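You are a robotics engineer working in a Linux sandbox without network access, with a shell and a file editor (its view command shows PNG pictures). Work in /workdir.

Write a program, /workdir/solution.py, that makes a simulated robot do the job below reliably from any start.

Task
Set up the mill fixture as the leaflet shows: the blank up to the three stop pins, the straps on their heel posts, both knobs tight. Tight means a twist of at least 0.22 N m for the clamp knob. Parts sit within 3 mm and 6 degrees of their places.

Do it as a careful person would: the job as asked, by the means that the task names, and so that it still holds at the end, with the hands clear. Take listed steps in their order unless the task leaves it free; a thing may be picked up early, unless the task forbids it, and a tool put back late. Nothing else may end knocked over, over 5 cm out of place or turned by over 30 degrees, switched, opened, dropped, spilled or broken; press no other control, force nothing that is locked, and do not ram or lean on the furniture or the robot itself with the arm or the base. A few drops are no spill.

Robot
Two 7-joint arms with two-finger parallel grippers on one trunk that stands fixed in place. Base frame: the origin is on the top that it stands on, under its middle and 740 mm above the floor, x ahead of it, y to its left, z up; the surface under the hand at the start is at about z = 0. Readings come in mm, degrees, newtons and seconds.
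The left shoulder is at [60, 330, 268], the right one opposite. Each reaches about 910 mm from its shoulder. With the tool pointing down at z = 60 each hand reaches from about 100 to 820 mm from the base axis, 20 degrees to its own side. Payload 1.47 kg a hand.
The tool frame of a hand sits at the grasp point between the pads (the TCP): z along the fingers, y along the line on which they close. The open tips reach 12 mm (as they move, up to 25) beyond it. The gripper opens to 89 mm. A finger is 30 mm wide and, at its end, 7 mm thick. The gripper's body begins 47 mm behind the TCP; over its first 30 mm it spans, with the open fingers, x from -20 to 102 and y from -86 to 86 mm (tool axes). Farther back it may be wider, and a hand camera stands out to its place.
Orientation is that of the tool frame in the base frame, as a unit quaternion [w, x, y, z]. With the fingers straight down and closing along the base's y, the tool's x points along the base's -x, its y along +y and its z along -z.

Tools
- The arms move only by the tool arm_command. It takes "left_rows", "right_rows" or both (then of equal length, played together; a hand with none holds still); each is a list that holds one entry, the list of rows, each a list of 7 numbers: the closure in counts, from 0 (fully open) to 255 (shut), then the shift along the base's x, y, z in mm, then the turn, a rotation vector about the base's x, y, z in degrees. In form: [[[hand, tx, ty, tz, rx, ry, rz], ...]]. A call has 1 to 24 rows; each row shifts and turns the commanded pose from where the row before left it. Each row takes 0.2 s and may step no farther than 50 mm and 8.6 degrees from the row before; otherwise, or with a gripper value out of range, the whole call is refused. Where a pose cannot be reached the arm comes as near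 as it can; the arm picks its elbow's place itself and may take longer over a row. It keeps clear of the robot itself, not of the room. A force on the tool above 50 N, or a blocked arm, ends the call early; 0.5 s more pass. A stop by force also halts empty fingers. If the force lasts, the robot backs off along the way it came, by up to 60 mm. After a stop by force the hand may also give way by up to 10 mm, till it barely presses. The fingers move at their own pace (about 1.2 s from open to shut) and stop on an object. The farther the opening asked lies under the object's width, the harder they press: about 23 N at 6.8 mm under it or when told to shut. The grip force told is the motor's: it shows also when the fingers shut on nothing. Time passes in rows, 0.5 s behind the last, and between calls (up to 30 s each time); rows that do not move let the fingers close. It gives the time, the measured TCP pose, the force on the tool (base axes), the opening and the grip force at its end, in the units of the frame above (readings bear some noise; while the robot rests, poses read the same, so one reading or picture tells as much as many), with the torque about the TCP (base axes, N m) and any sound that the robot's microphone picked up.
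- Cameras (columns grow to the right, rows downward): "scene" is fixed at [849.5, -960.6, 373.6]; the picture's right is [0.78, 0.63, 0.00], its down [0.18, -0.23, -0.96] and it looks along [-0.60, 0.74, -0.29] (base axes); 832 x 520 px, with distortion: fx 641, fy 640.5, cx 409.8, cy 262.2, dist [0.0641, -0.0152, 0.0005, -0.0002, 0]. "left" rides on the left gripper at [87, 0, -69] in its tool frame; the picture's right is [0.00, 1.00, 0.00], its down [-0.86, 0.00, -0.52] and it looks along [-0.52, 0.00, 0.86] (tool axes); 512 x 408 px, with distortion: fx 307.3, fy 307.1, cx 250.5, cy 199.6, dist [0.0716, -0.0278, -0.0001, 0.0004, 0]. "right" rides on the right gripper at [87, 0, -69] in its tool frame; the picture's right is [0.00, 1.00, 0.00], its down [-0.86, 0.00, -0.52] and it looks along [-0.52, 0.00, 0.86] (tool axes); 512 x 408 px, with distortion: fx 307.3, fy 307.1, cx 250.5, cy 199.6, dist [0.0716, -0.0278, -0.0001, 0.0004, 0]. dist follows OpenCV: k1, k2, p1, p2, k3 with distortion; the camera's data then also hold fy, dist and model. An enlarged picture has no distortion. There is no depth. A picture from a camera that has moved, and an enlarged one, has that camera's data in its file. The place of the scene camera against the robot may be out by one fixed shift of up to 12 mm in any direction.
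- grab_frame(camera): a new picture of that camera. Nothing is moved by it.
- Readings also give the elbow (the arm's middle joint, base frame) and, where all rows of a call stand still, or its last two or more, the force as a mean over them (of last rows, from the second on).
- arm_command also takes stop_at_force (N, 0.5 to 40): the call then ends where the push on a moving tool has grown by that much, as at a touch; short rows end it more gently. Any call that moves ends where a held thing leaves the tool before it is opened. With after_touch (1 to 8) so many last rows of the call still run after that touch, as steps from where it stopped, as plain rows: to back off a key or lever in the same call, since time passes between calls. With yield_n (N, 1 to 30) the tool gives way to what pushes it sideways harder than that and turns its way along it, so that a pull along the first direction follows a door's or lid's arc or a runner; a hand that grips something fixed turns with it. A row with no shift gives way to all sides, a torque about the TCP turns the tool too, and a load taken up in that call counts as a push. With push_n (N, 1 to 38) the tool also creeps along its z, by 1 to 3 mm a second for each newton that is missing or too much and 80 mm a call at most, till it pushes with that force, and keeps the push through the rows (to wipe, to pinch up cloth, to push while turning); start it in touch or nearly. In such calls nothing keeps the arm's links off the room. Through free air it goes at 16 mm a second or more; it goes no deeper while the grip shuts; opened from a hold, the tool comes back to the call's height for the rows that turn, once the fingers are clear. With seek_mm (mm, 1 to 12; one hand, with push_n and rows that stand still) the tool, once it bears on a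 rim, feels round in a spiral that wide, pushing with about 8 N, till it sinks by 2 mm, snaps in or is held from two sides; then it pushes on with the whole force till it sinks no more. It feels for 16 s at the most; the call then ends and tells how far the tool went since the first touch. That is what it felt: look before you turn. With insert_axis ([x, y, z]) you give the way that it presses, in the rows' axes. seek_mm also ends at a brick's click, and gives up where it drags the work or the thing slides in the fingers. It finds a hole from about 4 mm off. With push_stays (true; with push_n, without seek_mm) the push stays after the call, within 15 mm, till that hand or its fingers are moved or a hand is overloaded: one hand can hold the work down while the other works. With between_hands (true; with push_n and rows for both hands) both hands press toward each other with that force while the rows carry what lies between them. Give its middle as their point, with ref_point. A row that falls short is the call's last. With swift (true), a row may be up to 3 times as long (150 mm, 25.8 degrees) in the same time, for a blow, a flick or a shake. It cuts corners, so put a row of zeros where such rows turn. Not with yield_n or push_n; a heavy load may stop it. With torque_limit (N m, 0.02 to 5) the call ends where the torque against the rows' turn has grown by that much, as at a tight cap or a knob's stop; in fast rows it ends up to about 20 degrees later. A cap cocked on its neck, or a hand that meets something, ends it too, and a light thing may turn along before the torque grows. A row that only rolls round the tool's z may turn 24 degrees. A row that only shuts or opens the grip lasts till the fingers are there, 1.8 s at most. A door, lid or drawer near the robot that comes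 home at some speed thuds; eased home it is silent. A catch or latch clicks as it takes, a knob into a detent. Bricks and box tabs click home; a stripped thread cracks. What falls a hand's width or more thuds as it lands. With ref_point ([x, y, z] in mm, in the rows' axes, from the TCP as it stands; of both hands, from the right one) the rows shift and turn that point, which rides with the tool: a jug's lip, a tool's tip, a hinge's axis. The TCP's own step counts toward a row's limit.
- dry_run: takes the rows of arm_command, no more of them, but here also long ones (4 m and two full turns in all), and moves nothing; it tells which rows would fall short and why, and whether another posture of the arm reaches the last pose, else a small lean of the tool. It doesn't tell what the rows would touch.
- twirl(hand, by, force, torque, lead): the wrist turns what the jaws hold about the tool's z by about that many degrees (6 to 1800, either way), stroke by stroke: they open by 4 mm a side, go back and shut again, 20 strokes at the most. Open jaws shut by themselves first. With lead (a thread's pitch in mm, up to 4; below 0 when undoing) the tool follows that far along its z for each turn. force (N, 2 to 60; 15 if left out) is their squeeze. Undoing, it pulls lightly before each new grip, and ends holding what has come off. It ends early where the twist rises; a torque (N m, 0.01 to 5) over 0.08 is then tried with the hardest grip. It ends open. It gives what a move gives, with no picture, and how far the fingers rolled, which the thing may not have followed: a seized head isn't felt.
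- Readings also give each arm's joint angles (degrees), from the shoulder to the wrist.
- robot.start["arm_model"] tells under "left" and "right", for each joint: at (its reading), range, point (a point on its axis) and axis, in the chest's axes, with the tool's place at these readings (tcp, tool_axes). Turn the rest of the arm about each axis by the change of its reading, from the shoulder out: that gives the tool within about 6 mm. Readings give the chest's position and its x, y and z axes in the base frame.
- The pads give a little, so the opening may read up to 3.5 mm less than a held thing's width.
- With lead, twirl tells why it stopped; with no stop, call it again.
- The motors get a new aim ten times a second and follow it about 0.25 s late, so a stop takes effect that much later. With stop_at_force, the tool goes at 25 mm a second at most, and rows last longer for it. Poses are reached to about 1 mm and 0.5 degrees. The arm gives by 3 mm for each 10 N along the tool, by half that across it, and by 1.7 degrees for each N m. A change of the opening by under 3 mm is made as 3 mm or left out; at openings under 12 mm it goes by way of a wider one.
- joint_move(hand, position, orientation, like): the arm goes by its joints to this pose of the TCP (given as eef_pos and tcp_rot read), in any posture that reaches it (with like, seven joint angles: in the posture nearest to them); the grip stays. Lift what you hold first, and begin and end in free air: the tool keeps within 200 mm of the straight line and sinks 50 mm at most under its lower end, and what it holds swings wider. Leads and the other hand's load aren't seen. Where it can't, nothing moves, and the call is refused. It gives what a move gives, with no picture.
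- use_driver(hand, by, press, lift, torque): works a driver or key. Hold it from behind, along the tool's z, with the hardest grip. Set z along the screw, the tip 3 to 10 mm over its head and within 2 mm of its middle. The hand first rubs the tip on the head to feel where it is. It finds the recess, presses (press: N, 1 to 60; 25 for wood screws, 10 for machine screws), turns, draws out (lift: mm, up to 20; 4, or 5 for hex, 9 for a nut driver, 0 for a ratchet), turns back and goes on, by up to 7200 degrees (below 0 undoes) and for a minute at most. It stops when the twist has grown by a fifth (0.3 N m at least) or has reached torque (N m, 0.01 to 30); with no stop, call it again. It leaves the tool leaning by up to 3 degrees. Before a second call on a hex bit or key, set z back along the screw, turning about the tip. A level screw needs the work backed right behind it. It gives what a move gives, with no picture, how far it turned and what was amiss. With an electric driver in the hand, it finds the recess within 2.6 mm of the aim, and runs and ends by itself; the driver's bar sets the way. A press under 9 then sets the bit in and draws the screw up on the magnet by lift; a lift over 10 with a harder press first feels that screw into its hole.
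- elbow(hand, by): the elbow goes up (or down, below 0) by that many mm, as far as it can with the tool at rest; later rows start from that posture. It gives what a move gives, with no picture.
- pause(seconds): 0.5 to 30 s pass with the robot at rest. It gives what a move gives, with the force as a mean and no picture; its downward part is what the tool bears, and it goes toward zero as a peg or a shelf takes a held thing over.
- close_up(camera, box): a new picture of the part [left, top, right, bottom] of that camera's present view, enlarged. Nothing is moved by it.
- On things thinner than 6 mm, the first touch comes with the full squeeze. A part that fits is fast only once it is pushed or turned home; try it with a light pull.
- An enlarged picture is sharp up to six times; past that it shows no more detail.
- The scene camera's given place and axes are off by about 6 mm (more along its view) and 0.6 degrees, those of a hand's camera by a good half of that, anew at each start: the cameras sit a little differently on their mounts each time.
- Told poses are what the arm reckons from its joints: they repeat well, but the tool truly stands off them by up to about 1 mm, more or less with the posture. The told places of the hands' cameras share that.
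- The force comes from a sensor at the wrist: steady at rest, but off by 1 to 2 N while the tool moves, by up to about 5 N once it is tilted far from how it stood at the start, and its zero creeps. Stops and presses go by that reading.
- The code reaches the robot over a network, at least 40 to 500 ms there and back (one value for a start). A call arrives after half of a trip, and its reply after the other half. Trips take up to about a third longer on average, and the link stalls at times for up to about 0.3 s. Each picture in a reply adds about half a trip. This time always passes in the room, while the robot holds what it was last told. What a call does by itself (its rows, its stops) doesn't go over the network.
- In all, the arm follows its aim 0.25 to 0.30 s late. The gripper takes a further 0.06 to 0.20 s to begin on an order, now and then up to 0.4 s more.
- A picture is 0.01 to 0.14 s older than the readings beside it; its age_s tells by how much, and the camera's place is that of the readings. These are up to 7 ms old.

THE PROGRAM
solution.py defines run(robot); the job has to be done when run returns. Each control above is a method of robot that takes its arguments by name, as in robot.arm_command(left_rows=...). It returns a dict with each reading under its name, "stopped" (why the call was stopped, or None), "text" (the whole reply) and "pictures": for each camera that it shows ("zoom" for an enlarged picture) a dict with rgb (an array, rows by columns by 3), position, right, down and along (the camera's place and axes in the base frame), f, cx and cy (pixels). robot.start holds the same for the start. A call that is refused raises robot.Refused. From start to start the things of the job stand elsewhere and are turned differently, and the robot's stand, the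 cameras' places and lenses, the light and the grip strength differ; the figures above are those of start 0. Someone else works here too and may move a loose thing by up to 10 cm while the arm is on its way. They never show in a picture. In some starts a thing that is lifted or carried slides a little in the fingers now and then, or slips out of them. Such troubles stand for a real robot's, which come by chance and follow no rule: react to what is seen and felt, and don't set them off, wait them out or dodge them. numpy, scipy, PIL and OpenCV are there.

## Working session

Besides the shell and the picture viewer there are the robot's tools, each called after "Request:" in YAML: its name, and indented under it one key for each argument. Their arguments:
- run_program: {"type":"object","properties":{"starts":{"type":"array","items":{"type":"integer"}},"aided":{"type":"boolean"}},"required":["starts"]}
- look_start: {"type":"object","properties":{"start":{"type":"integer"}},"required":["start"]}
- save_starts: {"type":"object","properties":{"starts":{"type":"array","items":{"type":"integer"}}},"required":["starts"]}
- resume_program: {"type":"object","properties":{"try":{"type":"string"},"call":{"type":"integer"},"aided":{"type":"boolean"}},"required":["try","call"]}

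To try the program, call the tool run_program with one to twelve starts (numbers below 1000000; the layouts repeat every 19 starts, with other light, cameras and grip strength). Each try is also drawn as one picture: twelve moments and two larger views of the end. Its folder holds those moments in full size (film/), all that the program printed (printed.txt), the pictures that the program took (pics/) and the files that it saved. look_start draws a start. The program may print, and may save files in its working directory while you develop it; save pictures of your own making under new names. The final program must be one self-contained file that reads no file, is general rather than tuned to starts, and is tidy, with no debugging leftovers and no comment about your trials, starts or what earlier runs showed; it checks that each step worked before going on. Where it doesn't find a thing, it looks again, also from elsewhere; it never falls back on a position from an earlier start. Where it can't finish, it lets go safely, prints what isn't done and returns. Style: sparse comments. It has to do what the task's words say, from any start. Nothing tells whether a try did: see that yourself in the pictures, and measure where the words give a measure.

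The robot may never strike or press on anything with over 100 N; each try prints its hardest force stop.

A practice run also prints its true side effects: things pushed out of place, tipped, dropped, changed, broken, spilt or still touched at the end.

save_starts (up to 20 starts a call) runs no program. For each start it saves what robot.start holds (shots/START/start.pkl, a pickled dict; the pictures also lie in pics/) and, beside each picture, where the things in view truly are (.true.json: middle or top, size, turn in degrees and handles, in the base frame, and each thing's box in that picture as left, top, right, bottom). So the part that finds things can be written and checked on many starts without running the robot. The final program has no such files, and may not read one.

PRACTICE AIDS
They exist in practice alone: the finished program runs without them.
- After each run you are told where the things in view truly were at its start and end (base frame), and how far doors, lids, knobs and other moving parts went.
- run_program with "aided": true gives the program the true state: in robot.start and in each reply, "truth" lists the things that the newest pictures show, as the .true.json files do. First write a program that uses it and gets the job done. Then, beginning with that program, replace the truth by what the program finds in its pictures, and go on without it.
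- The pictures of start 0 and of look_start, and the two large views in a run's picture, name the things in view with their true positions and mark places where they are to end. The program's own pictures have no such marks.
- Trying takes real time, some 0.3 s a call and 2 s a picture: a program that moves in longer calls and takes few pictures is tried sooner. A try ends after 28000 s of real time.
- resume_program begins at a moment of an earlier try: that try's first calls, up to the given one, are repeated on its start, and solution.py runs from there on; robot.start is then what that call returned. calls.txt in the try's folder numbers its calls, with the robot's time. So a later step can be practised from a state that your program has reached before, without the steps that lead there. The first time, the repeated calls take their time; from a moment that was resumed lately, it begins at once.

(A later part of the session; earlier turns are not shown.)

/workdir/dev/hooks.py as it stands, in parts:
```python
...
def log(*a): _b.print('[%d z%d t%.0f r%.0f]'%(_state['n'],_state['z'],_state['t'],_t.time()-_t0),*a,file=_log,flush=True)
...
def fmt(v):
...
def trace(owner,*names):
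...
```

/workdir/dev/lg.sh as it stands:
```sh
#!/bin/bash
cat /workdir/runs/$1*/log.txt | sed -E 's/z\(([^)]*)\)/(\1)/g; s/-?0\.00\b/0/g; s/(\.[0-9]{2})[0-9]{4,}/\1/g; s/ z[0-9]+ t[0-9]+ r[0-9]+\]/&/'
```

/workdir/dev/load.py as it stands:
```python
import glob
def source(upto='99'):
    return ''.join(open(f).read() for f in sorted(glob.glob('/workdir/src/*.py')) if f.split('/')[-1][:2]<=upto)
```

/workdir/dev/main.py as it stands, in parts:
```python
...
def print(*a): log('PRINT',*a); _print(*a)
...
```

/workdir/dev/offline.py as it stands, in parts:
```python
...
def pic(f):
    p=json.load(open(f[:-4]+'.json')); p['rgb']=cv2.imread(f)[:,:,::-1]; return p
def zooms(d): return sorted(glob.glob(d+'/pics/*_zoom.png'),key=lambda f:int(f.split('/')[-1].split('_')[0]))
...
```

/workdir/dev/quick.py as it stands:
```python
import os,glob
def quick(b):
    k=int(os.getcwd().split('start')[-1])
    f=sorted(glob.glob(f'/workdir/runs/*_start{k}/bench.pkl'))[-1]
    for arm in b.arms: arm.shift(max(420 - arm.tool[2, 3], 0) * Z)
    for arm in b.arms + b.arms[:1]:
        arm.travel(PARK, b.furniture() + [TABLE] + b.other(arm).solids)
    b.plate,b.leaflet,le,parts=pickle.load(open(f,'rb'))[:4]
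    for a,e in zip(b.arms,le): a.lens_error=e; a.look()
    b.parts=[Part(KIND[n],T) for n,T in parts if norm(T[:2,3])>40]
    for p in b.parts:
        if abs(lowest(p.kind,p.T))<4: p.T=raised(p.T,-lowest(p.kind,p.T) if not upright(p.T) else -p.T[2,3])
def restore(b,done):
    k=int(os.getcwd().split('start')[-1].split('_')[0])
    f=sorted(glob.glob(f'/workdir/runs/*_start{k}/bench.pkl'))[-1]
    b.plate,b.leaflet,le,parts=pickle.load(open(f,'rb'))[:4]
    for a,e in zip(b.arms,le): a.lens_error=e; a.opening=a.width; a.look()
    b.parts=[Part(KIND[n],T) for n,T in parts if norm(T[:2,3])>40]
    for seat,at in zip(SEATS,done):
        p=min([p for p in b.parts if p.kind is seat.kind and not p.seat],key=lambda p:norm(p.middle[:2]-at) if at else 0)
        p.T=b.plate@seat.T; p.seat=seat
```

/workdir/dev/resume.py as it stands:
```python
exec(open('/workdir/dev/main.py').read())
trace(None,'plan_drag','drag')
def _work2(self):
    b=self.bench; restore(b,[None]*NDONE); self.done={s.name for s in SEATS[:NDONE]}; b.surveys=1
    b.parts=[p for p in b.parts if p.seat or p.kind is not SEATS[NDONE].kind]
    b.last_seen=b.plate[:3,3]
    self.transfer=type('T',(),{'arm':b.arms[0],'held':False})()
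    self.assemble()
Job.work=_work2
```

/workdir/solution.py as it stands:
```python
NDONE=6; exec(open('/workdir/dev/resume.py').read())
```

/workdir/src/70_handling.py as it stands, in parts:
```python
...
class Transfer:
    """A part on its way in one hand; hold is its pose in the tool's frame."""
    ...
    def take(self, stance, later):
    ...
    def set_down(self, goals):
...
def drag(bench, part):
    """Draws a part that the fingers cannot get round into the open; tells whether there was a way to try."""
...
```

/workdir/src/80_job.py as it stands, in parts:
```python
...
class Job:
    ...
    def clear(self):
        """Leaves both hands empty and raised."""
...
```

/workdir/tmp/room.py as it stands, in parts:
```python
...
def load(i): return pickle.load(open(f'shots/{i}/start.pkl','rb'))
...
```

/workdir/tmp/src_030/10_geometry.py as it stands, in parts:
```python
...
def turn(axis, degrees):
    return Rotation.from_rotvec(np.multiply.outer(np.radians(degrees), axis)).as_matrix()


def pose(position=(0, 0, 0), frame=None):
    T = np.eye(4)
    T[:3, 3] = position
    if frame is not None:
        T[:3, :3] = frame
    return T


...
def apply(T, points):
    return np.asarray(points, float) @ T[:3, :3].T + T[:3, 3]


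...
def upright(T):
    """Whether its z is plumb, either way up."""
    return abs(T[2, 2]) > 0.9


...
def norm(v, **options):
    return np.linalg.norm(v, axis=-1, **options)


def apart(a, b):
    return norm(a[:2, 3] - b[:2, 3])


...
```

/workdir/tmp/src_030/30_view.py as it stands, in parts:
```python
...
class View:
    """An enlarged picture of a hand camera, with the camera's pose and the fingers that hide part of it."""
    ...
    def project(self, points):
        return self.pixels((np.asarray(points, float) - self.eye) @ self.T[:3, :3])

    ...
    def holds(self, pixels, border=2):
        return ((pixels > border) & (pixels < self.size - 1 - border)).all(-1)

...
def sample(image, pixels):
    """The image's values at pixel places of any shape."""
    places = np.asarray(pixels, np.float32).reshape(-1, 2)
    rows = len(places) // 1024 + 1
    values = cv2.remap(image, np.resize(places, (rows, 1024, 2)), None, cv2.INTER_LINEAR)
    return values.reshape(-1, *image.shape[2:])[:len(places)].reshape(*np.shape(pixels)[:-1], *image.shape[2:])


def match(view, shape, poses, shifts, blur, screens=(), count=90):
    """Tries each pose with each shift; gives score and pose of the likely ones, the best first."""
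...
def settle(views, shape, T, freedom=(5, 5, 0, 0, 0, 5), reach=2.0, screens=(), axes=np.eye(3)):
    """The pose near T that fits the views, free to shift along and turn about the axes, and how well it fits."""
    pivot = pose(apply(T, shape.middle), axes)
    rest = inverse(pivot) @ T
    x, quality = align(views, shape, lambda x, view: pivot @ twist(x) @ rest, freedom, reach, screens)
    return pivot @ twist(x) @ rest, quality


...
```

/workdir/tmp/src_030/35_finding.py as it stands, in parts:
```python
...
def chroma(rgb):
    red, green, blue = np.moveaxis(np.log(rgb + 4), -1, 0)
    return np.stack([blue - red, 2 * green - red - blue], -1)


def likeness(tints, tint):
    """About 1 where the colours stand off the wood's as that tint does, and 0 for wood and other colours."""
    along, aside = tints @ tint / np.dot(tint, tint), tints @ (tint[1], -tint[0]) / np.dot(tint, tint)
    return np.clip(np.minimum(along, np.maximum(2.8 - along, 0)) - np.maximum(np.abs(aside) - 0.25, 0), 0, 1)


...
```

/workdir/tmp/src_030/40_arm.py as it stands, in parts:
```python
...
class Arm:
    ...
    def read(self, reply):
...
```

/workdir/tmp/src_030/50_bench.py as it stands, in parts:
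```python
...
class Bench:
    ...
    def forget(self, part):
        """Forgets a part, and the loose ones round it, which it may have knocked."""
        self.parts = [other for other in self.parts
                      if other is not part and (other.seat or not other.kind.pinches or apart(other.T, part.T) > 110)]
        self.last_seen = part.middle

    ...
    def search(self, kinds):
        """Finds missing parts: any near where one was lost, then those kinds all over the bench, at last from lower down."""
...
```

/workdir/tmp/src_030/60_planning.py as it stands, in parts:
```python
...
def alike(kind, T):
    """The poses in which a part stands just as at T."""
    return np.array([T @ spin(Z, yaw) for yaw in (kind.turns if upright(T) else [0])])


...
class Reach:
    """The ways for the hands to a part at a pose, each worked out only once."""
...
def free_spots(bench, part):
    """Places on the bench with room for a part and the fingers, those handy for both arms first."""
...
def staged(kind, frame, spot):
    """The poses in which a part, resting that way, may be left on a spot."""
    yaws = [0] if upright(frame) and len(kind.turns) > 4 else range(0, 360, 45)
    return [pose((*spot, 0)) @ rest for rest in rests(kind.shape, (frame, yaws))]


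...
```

View /workdir/runs/031_start106/film.png

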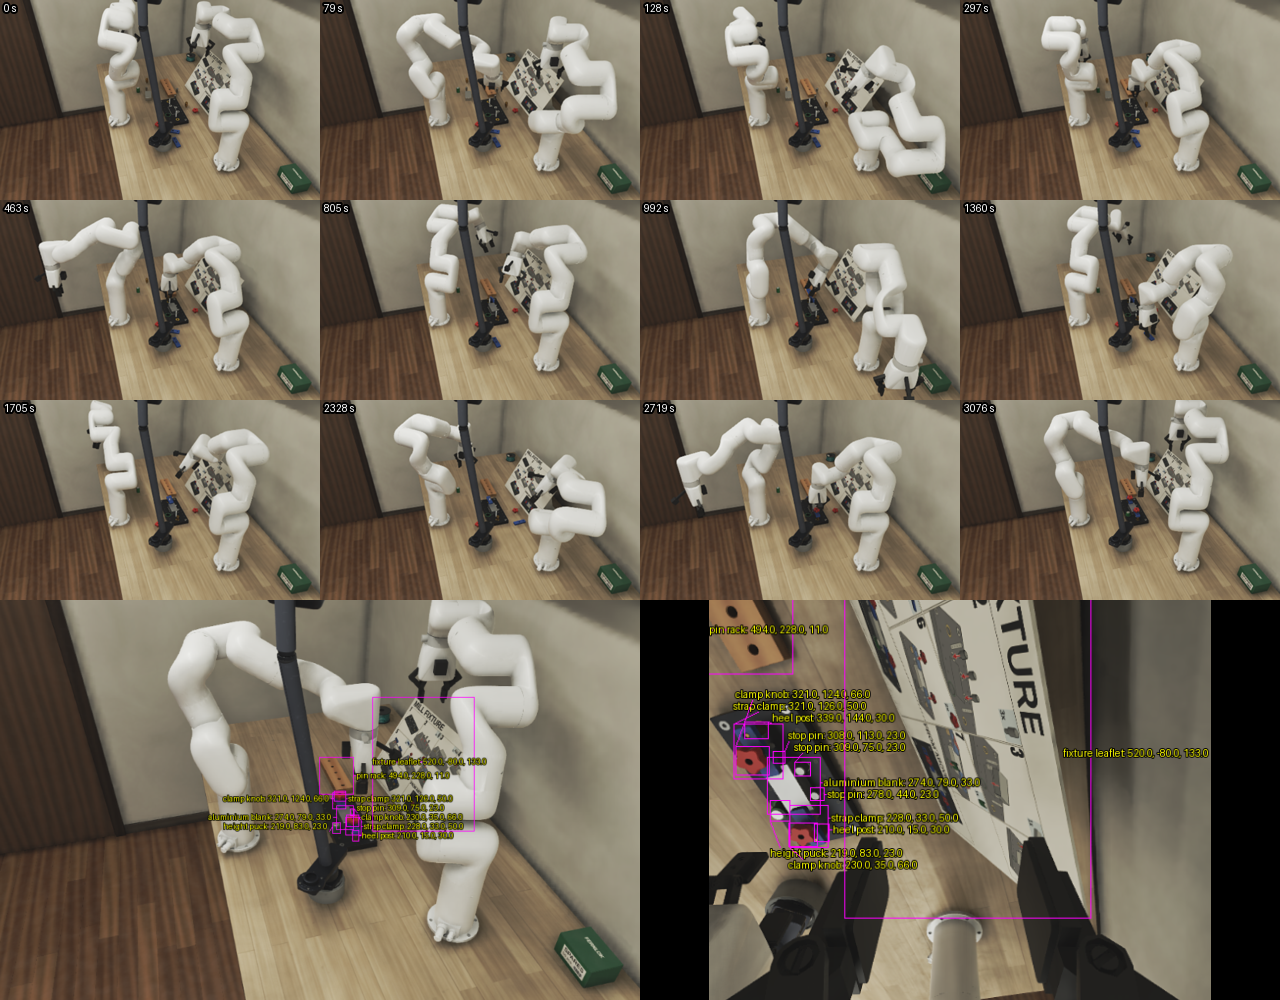

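```bash
cd /workdir; dev/lg.sh 031_start106 | grep -vE "locate|plate False" | sed -n 151,230p | cut -c1-230; python3 dev/show.py runs/031_start106 4 184 185 186 187 188 202 203 236 2>&1 | tail -2; cat dev/show.py; ls runs/031_start106/pics | sed -n 1,5p;  ls runs/031_start106/pics | wc -l
```

```text
[752 z238 t2111 r2061] fill blank -> True
[756 z240 t2115 r2068] identify View strap [358.9 138.7   4.7] 30.50 -> (<351.6 121.5 31.7 y-138.0 (-0.67 0.74 0)>, 0.58)
[757 z241 t2115 r2072] identify View strap [183.4  41.7   4.7] 30.50 -> (<178.1 63.3 12.0 y-134.5 (-0.71 0.70 0)>, 0.37)
[758 z242 t2115 r2075] identify View strap [307.9 178.7   4.7] 30.50 -> (<339.4 168.5 31.7 y136.4 (0.69 0.72 0)>, 0.57)
[759 z243 t2115 r2079] identify View strap [242.1 106.7   4.7] 30.50 -> (<242.4 128.8 12.0 y-134.6 (-0.71 0.70 0)>, 0.36)
[765 z245 t2132 r2090] identify View strap [273.7  54.6   4.7] 30.50 -> (<268.5 101.2 56.7 y-135.7 (-0.70 0.72 0)>, 0)
[769 z247 t2139 r2098] identify View strap [360.5 140.4   4.7] 30.50 -> (<352.8 122.0 31.7 y-137.9 (-0.67 0.74 0)>, 0.57)
[770 z248 t2139 r2101] identify View strap [244.7  59.1   4.7] 30.50 -> (<299.2 70.2 56.7 y-135.7 (-0.70 0.72 0)>, 0.44)
[774 z250 t2150 r2111] identify View strap [298.1  77.1   4.7] 30.50 -> (<242.2 103.7 56.7 y44.2 (0.70 -0.72 0)>, 0)
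[778 z252 t2157 r2119] identify View strap [358.8 157.7   4.7] 30.50 -> (<343.8 129.1 31.7 y42.5 (0.68 -0.74 0)>, 0.65)
[778 z252 t2157 r2119] search (strap) -> None
[784 z253 t2197 r2205] refit strap<347.8 131.2 31.7 y43.7 (0.69 -0.72 0)> moved 4.4 True
[786 z254 t2201 r2209] refit strap<348.2 131.7 31.7 y43.6 (0.69 -0.72 0)> moved 0.6 True
[796 z255 t2215 r2228] take st69<373.8 149.8 53.5 y-137.5 (0 0 -1.00)> st1<181.4 -141.9 33.9 y-47.5 (0 0 -1.00)> -> None
[800 z256 t2221 r2242]    regard <36.7 5.7 21.8 y179.3 (0 -1.00 0.04)> 0.76 <38.6 5.5 16.4 y179.9 (0 -1.00 0.04)> 0.89
[803 z257 t2224 r2247]    regard <38.6 5.5 16.3 y179.7 (0 -1.00 0.04)> 0.84 <38.9 5.5 15.6 y179.8 (0 -1.00 0.04)> 0.85
[805 z257 t2231 r2262]   stopped arm_command stopped in row 6 (left hand): touch
[805 z257 t2231 r2262] press <202.0 -171.8 12.0 y132.5 (0.74 0.68 0)> 0 -> 4.75
[806 z257 t2232 r2263] set_down arr(1, 4, 4) -> None
[806 z257 t2232 r2263] fill strap 2 -> False
[808 z257 t2235 r2265] search (strap) -> None
[813 z258 t2248 r2279] refit strap<203.1 -171.2 12.0 y133.7 (0.72 0.69 0)> moved 1.5 True
[815 z259 t2253 r2282] refit strap<203.3 -171.8 12.0 y133.7 (0.72 0.69 0)> moved 0.6 True
[825 z260 t2268 r2296] take st54<211.6 -163.6 23.5 y-137.6 (-0.64 -0.58 -0.50)> st14<398.0 39.3 25.0 y90.3 (0 -0.50 -0.86)> -> None
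[831 z261 t2279 r2309]    regard <-2.4 1.0 16.7 y90.9 (-0.50 -0.01 -0.86)> 0.65 <5.8 2.7 12.6 y90.4 (-0.64 -0.02 -0.77)> 0.87
[831 z261 t2279 r2309] set_down arr(1, 4, 4) TROUBLE the strap cannot be brought to its place
[831 z261 t2279 r2309] fill strap 2 TROUBLE the strap cannot be brought to its place
[831 z261 t2279 r2309] PRINT strap 2: the strap cannot be brought to its place
[835 z262 t2285 r2317]    regard <5.3 2.5 12.2 y89.8 (-0.63 0 -0.77)> 0.57 <8.0 2.9 14.8 y89.5 (-0.66 0 -0.75)> 0.89
[835 z262 t2285 r2317] set_down arr(24, 4, 4) TROUBLE the strap cannot be brought to its place
[835 z262 t2285 r2317] put_aside TROUBLE the strap cannot be brought to its place
[835 z262 t2285 r2317] PRINT the strap cannot be brought to its place
[838 z263 t2291 r2326]    regard <8.0 2.9 14.6 y88.9 (-0.66 0 -0.75)> 0.91 <8.1 2.9 14.5 y89.2 (-0.66 0 -0.75)> 0.90
[840 z263 t2298 r2334] press <275.5 -97.1 0.1 y-39.4 (-0.01 -0.03 1.00)> 0 -> 0.36
[841 z263 t2300 r2335] set_down arr(24, 4, 4) -> None
[841 z263 t2300 r2335] put_aside -> None
[847 z264 t2307 r2341] offset blank <0.4 0.1 0.0 y-1.4 (0 0 1.00)> 0.84
[847 z264 t2307 r2341] fill blank -> True
[847 z264 t2307 r2341] search (strap) -> None
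[853 z265 t2318 r2349] refit strap<275.4 -97.0 0.1 y-39.6 (-0.01 -0.03 1.00)> moved 0.0 False
[853 z265 t2318 r2349] take st13<275.4 -97.2 26.5 y140.3 (0 0 -1.00)> st6<228.7 32.5 71.2 y45.5 (-0.03 0.01 -1.00)> TROUBLE the strap is no longer there
[853 z265 t2318 r2349] fill strap 2 TROUBLE the strap is no longer there
[853 z265 t2318 r2349] PRINT strap 2: the strap is no longer there
[857 z266 t2323 r2354] offset blank <0.6 -0.1 0.0 y-1.3 (0 0 1.00)> 0.89
[857 z266 t2323 r2354] fill blank -> True
[861 z268 t2328 r2360] identify View knob [345.1 -39.   11.5] 20.91 -> (<343.7 -40.5 0.0 y48.9 (0 0 1.00)>, 0.77)
[862 z269 t2328 r2363] identify View strap [ 274.6 -110.6    4.7] 30.50 -> (<265.3 -102.4 0.0 y-39.5 (0 0 1.00)>, 0.91)
[862 z269 t2328 r2363] search (strap) -> None
[871 z270 t2349 r2378] refit strap<265.9 -102.5 0.0 y-39.5 (0 0 1.00)> moved 0.6 True
[873 z271 t2354 r2382] refit strap<265.8 -102.3 0.0 y-39.4 (0 0 1.00)> moved 0.3 True
[883 z272 t2368 r2396] take st18<265.3 -102.4 27.4 y140.5 (0 0 -1.00)> st10<227.5 32.2 72.0 y45.5 (0 0 -1.00)> -> None
[886 z273 t2375 r2410]    regard <0.6 -0.0 28.7 y179.5 (-0.02 0.01 -1.00)> 0.54 <0.3 -0.1 29.7 y179.6 (0 0.01 -1.00)> 0.72
[886 z273 t2375 r2410] fill strap 2 TROUBLE the strap has slid in the fingers
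[886 z273 t2375 r2410] PRINT strap 2: the strap has slid in the fingers
[890 z274 t2384 r2427]    regard <0.3 -0.0 29.6 y179.5 (0 0.01 -1.00)> 0.79 <0.2 -0.0 29.7 y179.5 (0 0.01 -1.00)> 0.78
[892 z274 t2392 r2439]   stopped arm_command stopped in row 8 (left hand): touch
[892 z274 t2392 r2439] press <134.0 -98.7 0.0 y95.0 (0 0 1.00)> 0 -> 0.44
[893 z274 t2394 r2440] set_down arr(24, 4, 4) -> None
[893 z274 t2394 r2440] put_aside -> None
[899 z275 t2401 r2448] offset blank <0.6 -0.0 0.0 y-1.3 (0 0 1.00)> 0.83
[899 z275 t2401 r2448] fill blank -> True
[899 z275 t2401 r2448] search (strap) -> None
[910 z276 t2426 r2469] refit strap<133.4 -97.5 0.0 y95.2 (0 0 1.00)> moved 1.0 True
[912 z277 t2431 r2473] refit strap<133.5 -97.8 0.0 y95.2 (0 0 1.00)> moved 0.3 True
[922 z278 t2445 r2487] take st18<134.5 -103.5 30.0 y-85.0 (0.02 -0.26 -0.97)> st10<231.6 36.5 75.0 y45.5 (0.18 0.19 -0.97)> -> None
[926 z279 t2451 r2497]    regard <-12.9 -0.5 27.3 y179.3 (0.27 0 -0.96)> 0.79 <-13.2 -0.5 27.6 y179.2 (0.27 0 -0.96)> 0.81
[928 z280 t2454 r2501]    regard <-12.9 -0.5 27.3 y179.4 (0.27 0 -0.96)> 0.81 <-12.8 -0.5 27.2 y179.5 (0.26 0 -0.96)> 0.81
[934 z281 t2465 r2516]   stopped arm_command stopped in row 23 (right hand): touch
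[934 z281 t2465 r2516] press <226.8 33.0 44.6 y-134.5 (0 0 1.00)> 19.55 -> 0.04
[936 z282 t2466 r2519] offset strap 2 <-0.1 -0.0 -0.1 y-0.1 (-0.01 -0.01 1.00)> 0.84
[936 z282 t2466 r2519] fill strap 2 -> True
[939 z283 t2470 r2522] offset blank <0.2 0.0 0.0 y-1.4 (0 0 1.00)> 0.92
[939 z283 t2470 r2522] fill blank -> True
[939 z283 t2470 r2522] search (knob) -> None
[947 z284 t2484 r2534] refit knob<116.8 96.8 0.0 y-91.0 (0 0 1.00)> moved 2.9 True
[949 z285 t2489 r2539] refit knob<116.8 96.5 0.0 y-90.8 (0 0 1.00)> moved 0.3 True
[959 z286 t2503 r2552] take st0<119.6 96.2 32.3 y89.1 (0 0 -1.00)> st0<228.1 34.2 94.4 y45.5 (0 0 -1.00)> -> None
[963 z287 t2507 r2558]    regard <-0.2 -0.2 32.7 y-179.1 (0 -0.01 -1.00)> 0.65 <-0.4 -0.2 32.9 y-179.1 (0 -0.01 -1.00)> 0.66
[965 z288 t2510 r2562]    regard <-0.3 -0.2 32.9 y-179.1 (0 -0.01 -1.00)> 0.65 <-0.4 -0.2 32.9 y-179.1 (0 -0.01 -1.00)> 0.65
[971 z289 t2519 r2572]   stopped arm_command stopped in row 8 (right hand): touch
exec(open('/workdir/dev/offline.py').read())
z=zooms(sys.argv[1]); idx=[int(a)-1 for a in sys.argv[3:]]
mont([label(np.ascontiguousarray(pic(z[i])['rgb']),i+1) for i in idx],int(sys.argv[2]))
1009_zoom.json
1009_zoom.png
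1010_zoom.json
1010_zoom.png
1018_zoom.json
618
```

View /workdir/tmp/m.png

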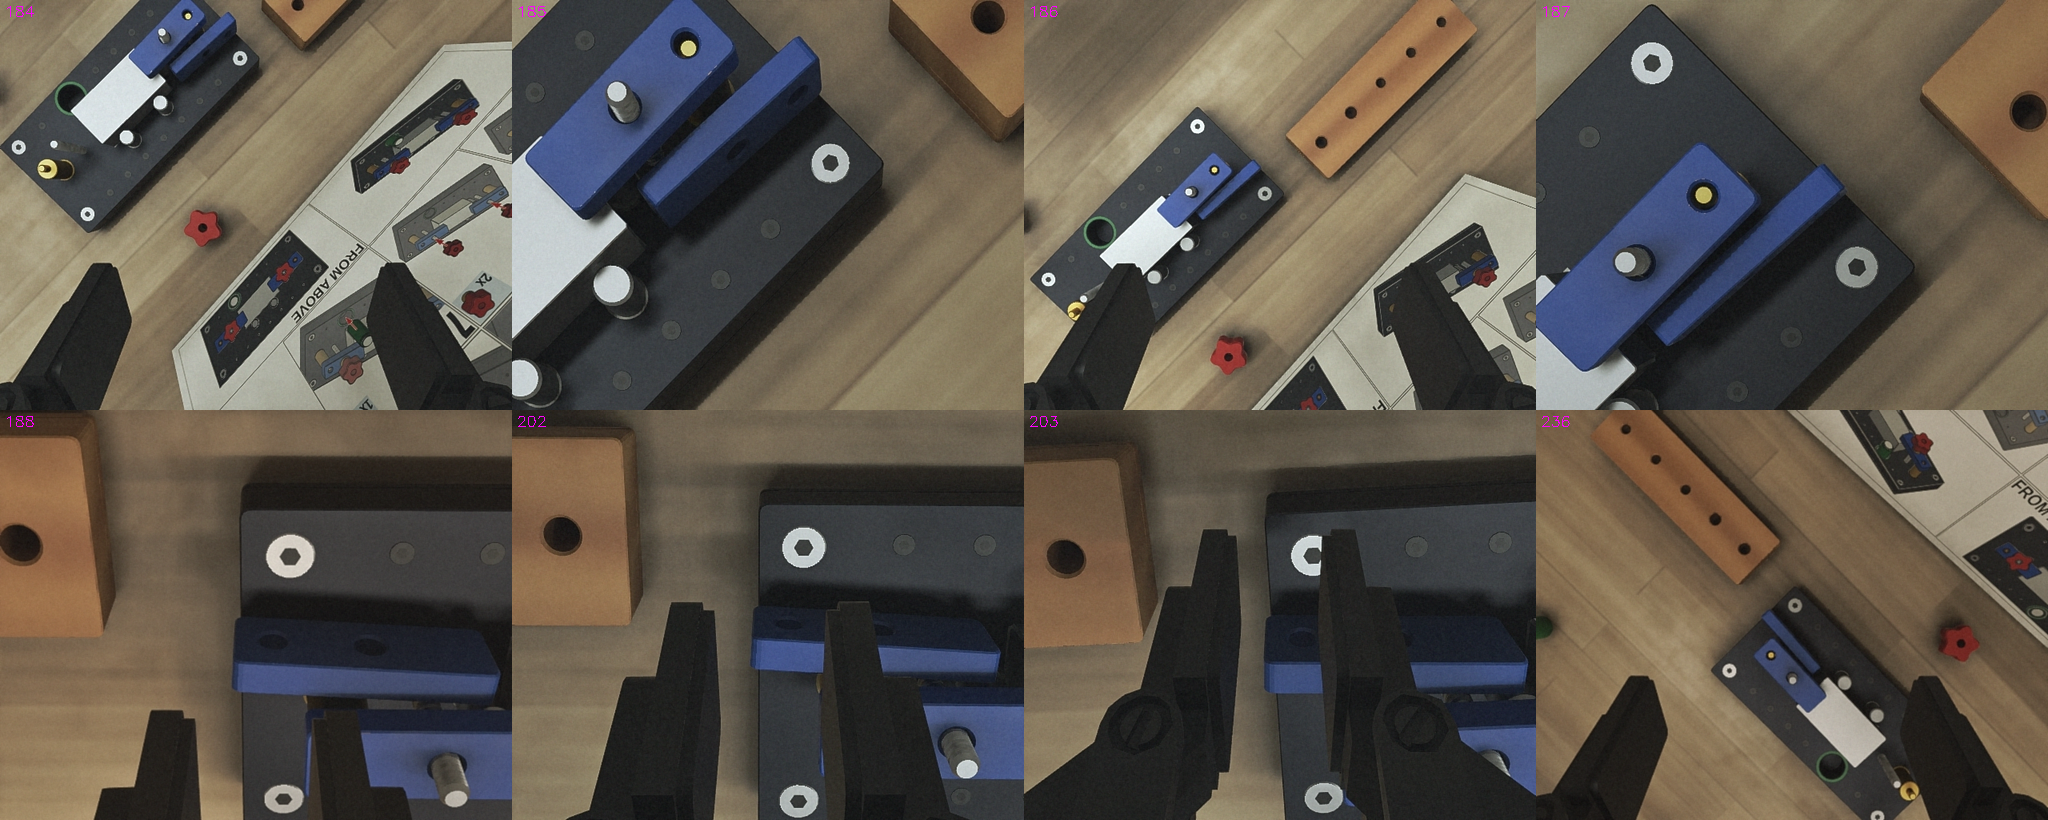

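```bash
cd /workdir; cat > dev/dragprobe.py <<'EOF'
exec(open('/workdir/dev/main.py').read())
trace(None,'plan_drag','drag')
_shift=Arm.shift
def shift(self,v,**k):
    r=_shift(self,v,**k)
    if not self.opening and self.width<3: log('  shift',fmt(np.array(v,float)),fmt(self.tool),self.force)
    return r
Arm.shift=shift
def _work2(self):
    b=self.bench; quick(b)
    for name in ('pin','post','knob'):
        kind=KIND[name]; p=next(p for p in b.parts if p.kind is kind)
        r=Reach(b,p,p.T); spot=next(free_spots(b,p))
        plan=next(filter(None,(r.plan(alike(kind,st),0) for st in staged(kind,LYING,spot))),None)
        if not plan: log('no plan',name); continue
        t=self.transfer=Transfer(b,plan)
        try:
            t.take(plan.pick,plan.place); t.set_down(plan.goals); self.clear()
            b.forget(p); b.search([kind])
        except Trouble as e: log(e); self.clear(); b.search([kind])
    for p in [p for p in b.parts if p.kind.pinches and not upright(p.T)]+[next(p for p in b.parts if p.kind.name=='strap')]:
        p=min([q for q in b.parts if q.kind is p.kind],key=lambda q:apart(q.T,p.T))
        log('BEFORE',fmt(p),p.middle); drag(b,p); b.search([p.kind])
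        log('AFTER',[(fmt(q),q.middle-p.middle) for q in b.parts if q.kind is p.kind and apart(q.T,p.T)<120])
Job.work=_work2
EOF
echo "exec(open('/workdir/dev/dragprobe.py').read())" > solution.py; ls runs/*_start105/bench.pkl
```

```text
runs/029_start105/bench.pkl
```

Request:
run_program:
  starts: [105]

```text
start 105: the program ran to its end; ended at 540 s after 304 calls; force stops 0; side effects: none; picture: runs/032_start105/film.png
truly, at the start (base frame, mm): stop pin middle [369.0, -14.0, 16.0], turned -145.0 degrees; stop pin middle [275.0, 261.0, 16.0], turned -162.0 degrees; stop pin middle [195.0, 313.0, 16.0], turned -73.0 degrees; heel post middle [588.0, 407.0, 23.0], turned 34.0 degrees; heel post middle [174.0, 79.0, 23.0], turned -116.0 degrees; aluminium blank middle [429.0, 325.0, 13.0], turned -146.0 degrees; strap clamp middle [66.0, 175.0, 5.0], turned -100.0 degrees; strap clamp middle [85.0, -146.0, 5.0], turned -152.0 degrees; height puck middle [223.0, 173.0, 19.0], turned 28.0 degrees; clamp knob middle [187.0, -79.0, 12.0], turned 20.0 degrees; clamp knob middle [112.0, -43.0, 12.0], turned -178.0 degrees; fixture leaflet middle [567.0, -57.0, 133.0], turned -136.0 degrees; pin rack middle [494.0, 228.0, 11.0], turned -135.0 degrees
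truly, at the end (base frame, mm): stop pin middle [369.0, -14.0, 16.0], turned -145.0 degrees; stop pin middle [293.0, -79.0, 7.0], turned -90.0 degrees; stop pin middle [195.0, 313.0, 16.0], turned -73.0 degrees; heel post middle [588.0, 407.0, 23.0], turned 34.0 degrees; heel post middle [-120.0, -36.0, 9.0], turned 89.0 degrees; aluminium blank middle [429.0, 325.0, 13.0], turned -146.0 degrees; strap clamp middle [89.0, 139.0, 5.0], turned -100.0 degrees; strap clamp middle [85.0, -146.0, 5.0], turned -152.0 degrees; height puck middle [223.0, 173.0, 19.0], turned 28.0 degrees; clamp knob middle [187.0, -79.0, 12.0], turned 20.0 degrees; clamp knob middle [455.0, 68.0, 15.0], turned -90.0 degrees; pin rack middle [494.0, 228.0, 11.0], turned -135.0 degrees
Not done: stop pin 1, stop pin 2, stop pin 3, blank, heel post 1, heel post 2, strap 1, strap 2, knob 1, knob 2, height puck
```

```bash
cd /workdir; dev/lg.sh 032_start105 | grep -E "BEFORE|AFTER|drag|shift|stopped|TROUBLE|no plan" | cut -c1-260
```

```text
[76 z13 t139 r143]   stopped arm_command stopped in row 6 (right hand): touch
[174 z42 t288 r300] BEFORE pin<326.1 -61.7 7.0 y0.8 (-1.00 -0.01 0)> [310.6 -61.9   7. ]
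[174 z42 t288 r310] plan_drag Bench pin<326.1 -61.7 7.0 y0.8 (-1.00 -0.01 0)> -> (right, st0<304.6 -62.0 38.0 y45.0 (0 0 -1.00)>, [-22.5 -39.    0. ])
[175 z42 t307 r316]   shift [0. 0. 0.] <-97.1 -601.5 208.5 y-120.1 (0 0 -1.00)> [-0.2  0.2 -0.8]
[183 z42 t328 r334]   stopped arm_command stopped in row 4 (right hand): touch
[184 z42 t330 r335]   shift [-0. -0. -2.] <304.0 -61.2 37.6 y45.0 (0 0 -1.00)> [-1.4 -0.5  4.5]
[185 z42 t332 r338]   shift [-22.5 -39.    0. ] <281.2 -100.1 35.0 y45.0 (0 0 -1.00)> [ 0.   0.4 -0.5]
[186 z42 t334 r339]   shift [ 0.  0. 18.] <281.5 -100.0 53.5 y45.0 (0 0 -1.00)> [ 0.   0.1 -0.5]
[187 z42 t335 r340]   shift [ 0.   0.  74.8] <281.0 -100.3 128.9 y45.0 (0 0 -1.00)> [-0.1  0.  -0.5]
[187 z42 t335 r340] drag Bench pin<326.1 -61.7 7.0 y0.8 (-1.00 -0.01 0)> -> True
[193 z45 t341 r348] AFTER [('pin<366.7 -12.8 0.0 y0.0 (0 0 1.00)>', array([56.1, 49.1,  8.5])), ('pin<307.3 -78.7 7.0 y0.7 (-1.00 -0.01 0)>', array([-18.7, -17. ,   0. ]))]
[193 z45 t341 r348] BEFORE post<-93.5 -36.1 9.0 y-0.4 (-1.00 0.01 0)> [-116.5  -36.     9. ]
[193 z45 t341 r349] plan_drag Bench post<-93.5 -36.1 9.0 y-0.4 (-1.00 0.01 0)> -> (right, st43<-118.1 -35.4 46.2 y-135.0 (0.35 0.35 -0.87)>, [-22.5 -39.    0. ])
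[194 z45 t346 r351]   shift [0. 0. 0.] <260.1 -173.3 227.6 y89.9 (0 0.47 -0.88)> [-0.1  0.3 -0.3]
[200 z45 t363 r366]   stopped arm_command stopped in row 8 (right hand): touch
[201 z45 t364 r367]   shift [-0. -0. -2.] <-117.7 -33.8 45.8 y-135.2 (0.35 0.36 -0.86)> [ 1.7 -0.   5.2]
[202 z45 t367 r369]   shift [-22.5 -39.    0. ] <-140.6 -73.0 43.8 y-135.1 (0.35 0.35 -0.87)> [-0.1  0.6 -0.5]
[203 z45 t369 r370]   shift [ 0.  0. 18.] <-140.3 -73.0 61.5 y-135.1 (0.35 0.35 -0.87)> [-0.1  0.1 -0.6]
[204 z45 t370 r371]   shift [ 0.  0. 71.] <-140.2 -73.0 132.9 y-135.2 (0.35 0.35 -0.87)> [ 0.3  0.2 -0.4]
[204 z45 t370 r371] drag Bench post<-93.5 -36.1 9.0 y-0.4 (-1.00 0.01 0)> -> True
[260 z65 t450 r457] AFTER [('post<-98.1 -40.7 9.0 y-0.5 (-1.00 0.01 0)>', array([-4.6, -4.5,  0. ]))]
[260 z65 t450 r457] BEFORE knob<428.6 44.7 16.1 y0.4 (-1.00 -0.01 0)> [417.1  44.7  16.1]
[260 z65 t450 r464] plan_drag Bench knob<428.6 44.7 16.1 y0.4 (-1.00 -0.01 0)> -> (right, st0<412.0 44.6 58.7 y45.0 (0 0 -1.00)>, [39.  22.5  0. ])
[261 z65 t461 r470]   shift [0. 0. 0.] <130.1 -173.6 328.5 y89.8 (0 0.47 -0.88)> [-0.1  0.3 -0.5]
[265 z65 t472 r479]   stopped arm_command stopped in row 4 (right hand): touch
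[266 z65 t473 r480]   shift [-0. -0. -2.] <411.9 45.5 58.4 y45.0 (0 0 -1.00)> [-0.8 -0.6  3.1]
[267 z65 t476 r483]   shift [39.  22.5  0. ] <450.4 68.5 58.7 y45.0 (0 0 -1.00)> [-1.6 -0.2  3.8]
[268 z65 t477 r485]   shift [ 0.  0. 18.] <450.3 68.2 74.5 y45.0 (0 0 -1.00)> [ 0.1  0.3 -0.6]
[269 z65 t479 r486]   shift [ 0.   0.  53.8] <449.7 67.9 128.2 y45.0 (0 0 -1.00)> [ 0.   0.3 -0.6]
[269 z65 t479 r486] drag Bench knob<428.6 44.7 16.1 y0.4 (-1.00 -0.01 0)> -> True
[282 z75 t484 r505] AFTER [('knob<466.3 69.1 16.1 y0.7 (-1.00 -0.01 0)>', array([37.8, 24.3,  0. ]))]
[282 z75 t484 r505] BEFORE strap<64.9 173.7 0.0 y-99.3 (0 0 1.00)> [ 64.9 173.7   4.7]
[282 z75 t484 r510] plan_drag Bench strap<64.9 173.7 0.0 y-99.3 (0 0 1.00)> -> (right, st1<63.1 168.2 37.9 y-15.0 (-0.48 0.13 -0.87)>, [ 22.5 -39.    0. ])
[283 z75 t499 r515]   shift [0. 0. 0.] <389.1 86.6 227.8 y89.9 (0 0.47 -0.88)> [ 0.3  0.1 -0.6]
[291 z75 t519 r531]   stopped arm_command stopped in row 4 (right hand): touch
[292 z75 t520 r533]   shift [-0. -0. -2.] <62.4 167.8 38.3 y-15.0 (-0.48 0.13 -0.87)> [-0.3 -1.6  4.4]
[293 z75 t523 r540]   shift [ 22.5 -39.    0. ] <85.2 130.9 38.2 y-14.8 (-0.48 0.13 -0.87)> [-1.1  1.5  3.8]
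[294 z75 t524 r541]   shift [ 0.  0. 18.] <85.3 129.7 54.1 y-15.0 (-0.48 0.13 -0.87)> [-0.1  0.3 -0.4]
[295 z75 t526 r543]   shift [ 0.   0.  78.5] <85.3 129.1 132.2 y-15.0 (-0.48 0.13 -0.87)> [ 0.   0.3 -0.5]
[295 z75 t526 r543] drag Bench strap<64.9 173.7 0.0 y-99.3 (0 0 1.00)> -> True
[304 z77 t539 r557] AFTER [('strap<89.1 138.1 0.0 y-99.4 (0 0 1.00)>', array([ 24.2, -35.6,   0. ]))]
```

```bash
cd /workdir; cat > tmp/col.py <<'EOF'
exec(open('/workdir/dev/offline.py').read())
import re
def Tof(m):
    x,y,z,yaw,a,b,c=[float(v) for v in m]
    zz=np.array([a,b,c]); zz/=norm(zz)
    if abs(c)>.9: xx=turn(Z,yaw)@X
    else:
        xx=turn(Z,yaw)@X
        if abs(xx@zz)>.5: xx=Z.copy()
    xx=xx-zz*(xx@zz); xx/=norm(xx)
    return pose((x,y,z),np.array([xx,np.cross(zz,xx),zz]).T)
for d in sorted(sum([glob.glob(g) for g in sys.argv[1:]],[])):
    z=zooms(d); P,L,le,parts=pickle.load(open(sorted(glob.glob('/workdir/runs/*_start%s/bench.pkl'%d.split('start')[1]))[-1],'rb')); out=[]
    off=0
    for l in open(d+'/log.txt'):
        m=re.match(r'\[\d+ z(\d+) .*identify View (\w+) .*-> \(<(\S+) (\S+) (\S+) y(\S+) z\((\S+) (\S+) (\S+)\)>, (\S+)\)',l)
        if not m or m.group(2) not in('strap','knob','puck') or float(m.group(10))<.47: continue
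        k=int(m.group(1))-1+(len(z)-int(re.findall(r' z(\d+) ',open(d+'/log.txt').read())[-1])); kind=KIND[m.group(2)]; T=Tof(m.groups()[2:9])
        best=None
        for e in le:
            v=View(pic(z[k]),e,88); q=settle([v],kind.shape,T,(.1,.1,0,0,0,.1),.5)[1]
            if best is None or q>best[0]: best=q,v
        v=best[1]; j=k
        while pic(z[j])['f']>330: j-=1
        rgb=pic(z[j])['rgb'].astype(float); br=rgb.max(2); wood=np.median(chroma(rgb[br>np.median(br)*.8]),0)
        inside=kind.shape.middle+np.multiply.outer((0.5,0.8),kind.shape.points[::7]-kind.shape.middle)
        px=v.project(apply(T,inside.reshape(-1,3))); c=chroma(sample(cv2.GaussianBlur(v.rgb,(0,0),2.5),px))-wood
        lk=likeness(c,kind.tint)*v.holds(px)
        out.append('%s z%d q%.2f %s%s %s'%(kind.name,k+1,float(m.group(10)),'' if upright(T) else 'side ',T[:3,3].round().astype(int).tolist(),np.round(100*np.percentile(lk,[30,50,70,88])).astype(int).tolist()))
    print(d.split('/')[-1]); print('\n'.join('   '+o for o in out),flush=True)
EOF
cd tmp; timeout 280 python3 col.py '/workdir/runs/031*' > c1.txt 2>&1 & cd /workdir/tmp; timeout 280 python3 col.py '/workdir/runs/028*' '/workdir/runs/030*' > c2.txt 2>&1; wait; cat c1.txt; cat c2.txt | cut -c1-80 | paste - - | cut -c1-170
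```

```text
031_start106
   strap z6 q0.53 side [268, 89, 57] [30, 30, 30, 31]
   strap z8 q0.69 [49, -56, 0] [82, 84, 87, 91]
   strap z9 q0.65 side [212, -21, 32] [36, 38, 39, 40]
   strap z10 q0.65 side [186, 5, 32] [36, 38, 38, 39]
   strap z13 q0.47 side [347, 120, 32] [100, 100, 100, 100]
   strap z34 q0.49 [256, 78, 45] [26, 26, 27, 27]
   strap z42 q0.48 side [278, 66, 57] [32, 33, 33, 34]
   strap z46 q0.56 side [182, 9, 32] [37, 39, 40, 41]
   strap z79 q0.88 [131, -96, 0] [100, 100, 100, 100]
   strap z82 q0.60 side [179, -1, 32] [34, 37, 39, 39]
   strap z111 q0.49 [254, 76, 45] [28, 28, 29, 29]
   strap z113 q0.57 side [336, 124, 32] [100, 100, 100, 100]
   strap z142 q0.55 side [349, 135, 31] [100, 100, 100, 100]
   strap z145 q0.49 side [346, 133, 31] [76, 100, 100, 100]
   strap z160 q0.55 side [248, 86, 56] [28, 29, 29, 30]
   strap z162 q0.48 side [348, 131, 31] [97, 100, 100, 100]
   strap z168 q0.48 side [279, 67, 56] [33, 34, 34, 34]
   strap z173 q0.55 side [181, 11, 31] [37, 39, 40, 40]
   strap z176 q0.53 side [348, 130, 31] [100, 100, 100, 100]
   strap z185 q0.65 side [344, 129, 31] [76, 89, 92, 99]
   strap z187 q0.66 side [375, 148, 31] [37, 39, 99, 100]
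   strap z192 q0.62 side [368, 142, 32] [38, 39, 48, 100]
   strap z196 q0.59 side [353, 122, 31] [97, 100, 100, 100]
   strap z201 q0.66 side [376, 149, 31] [35, 38, 100, 100]
   strap z209 q0.56 side [352, 122, 31] [91, 92, 95, 100]
   strap z211 q0.59 [335, 170, 19] [39, 40, 41, 42]
   strap z216 q0.61 side [344, 129, 31] [66, 85, 90, 93]
   knob z219 q0.79 [120, 96, 0] [90, 91, 94, 96]
   puck z220 q0.90 [357, 390, 0] [1, 5, 100, 100]
   knob z222 q0.81 [344, -40, 0] [100, 100, 100, 100]
   strap z235 q0.61 side [350, 136, 31] [94, 100, 100, 100]
   strap z237 q0.64 side [376, 149, 31] [36, 38, 94, 100]
   strap z241 q0.58 side [352, 122, 32] [97, 99, 100, 100]
   strap z243 q0.57 side [339, 168, 32] [41, 42, 43, 43]
   strap z248 q0.57 side [353, 122, 32] [95, 97, 98, 100]
   strap z253 q0.65 side [344, 129, 32] [73, 79, 83, 88]
   knob z269 q0.77 [344, -40, 0] [100, 100, 100, 100]
   strap z270 q0.91 [265, -102, 0] [90, 100, 100, 100]
028_start38	   knob z25 q0.64 [637, -332, 0] [100, 100, 100, 100]
   knob z26 q0.72 [508, -513, 0] [94, 95, 96, 97]	   strap z27 q0.79 [568, -462, 0] [100, 100, 100, 100]
   strap z28 q0.79 [382, -454, 0] [89, 96, 98, 99]	   puck z47 q0.79 [27, -126, 0] [0, 1, 83, 99]
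   strap z115 q0.81 [307, -482, 0] [95, 99, 100, 100]	   knob z136 q0.72 side [315, -381, 7] [100, 100, 100, 100]
028_start40	   knob z25 q0.71 [165, 5, 0] [100, 100, 100, 100]
   knob z26 q0.73 [243, -18, 0] [100, 100, 100, 100]	   strap z27 q0.92 [470, 133, 0] [100, 100, 100, 100]
   strap z28 q0.80 [77, 64, 0] [100, 100, 100, 100]	   puck z40 q0.90 [583, 545, 0] [5, 17, 100, 100]
   puck z166 q0.75 side [506, 653, 12] [6, 55, 100, 100]	028_start61
   strap z50 q0.80 [242, 53, 0] [98, 100, 100, 100]	   knob z96 q0.58 side [313, 44, 7] [92, 98, 100, 100]
028_start62	   knob z91 q0.67 side [406, -461, 7] [100, 100, 100, 100]
028_start65	   strap z74 q0.76 [147, -67, 0] [100, 100, 100, 100]
   knob z97 q0.69 [187, 105, 23] [0, 18, 69, 91]	028_start66
   strap z70 q0.92 [277, 253, 0] [97, 100, 100, 100]	   puck z108 q0.86 side [141, 371, 12] [58, 100, 100, 100]
030_start106	   knob z24 q0.66 [347, -40, 0] [100, 100, 100, 100]
   knob z25 q0.83 [118, 96, 0] [74, 76, 77, 79]	   strap z26 q0.89 [122, -2, 0] [96, 100, 100, 100]
   strap z27 q0.84 [53, -55, 0] [82, 84, 89, 95]	   puck z28 q0.91 [356, 390, 0] [0, 100, 100, 100]
   strap z122 q0.78 [132, -97, 0] [89, 100, 100, 100]	030_start107
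   knob z24 q0.83 [149, 77, 0] [82, 87, 89, 90]	   knob z25 q0.86 [242, 293, 0] [80, 80, 81, 84]
   puck z40 q0.87 [461, 300, 0] [1, 93, 100, 100]	   strap z47 q0.87 [172, -192, 0] [90, 95, 96, 100]
   strap z48 q0.83 [192, -88, 0] [84, 90, 92, 93]	   strap z117 q0.87 [128, -162, 0] [86, 89, 91, 96]
   knob z138 q0.83 [243, 294, 0] [81, 82, 84, 88]	030_start112
   knob z24 q0.81 [131, 105, 0] [81, 83, 85, 86]	   strap z25 q0.51 side [230, 268, 12] [13, 33, 35, 35]
   puck z26 q0.86 [567, 214, 0] [22, 100, 100, 100]	   knob z46 q0.75 [135, -198, 0] [94, 100, 100, 100]
   strap z47 q0.91 [146, -271, 0] [94, 100, 100, 100]	   strap z48 q0.92 [137, -112, 0] [91, 100, 100, 100]
   puck z101 q0.82 [567, 213, 0] [0, 0, 65, 100]	   strap z132 q0.92 [364, -7, 0] [89, 100, 100, 100]
030_start120	   knob z24 q0.85 [229, 319, 0] [84, 90, 92, 95]
   knob z40 q0.83 [91, -36, 0] [71, 93, 94, 96]	   strap z41 q0.92 [137, -140, 0] [99, 100, 100, 100]
   strap z42 q0.89 [185, 93, 0] [91, 98, 100, 100]	   puck z50 q0.86 [696, 388, 0] [15, 15, 18, 100]
```

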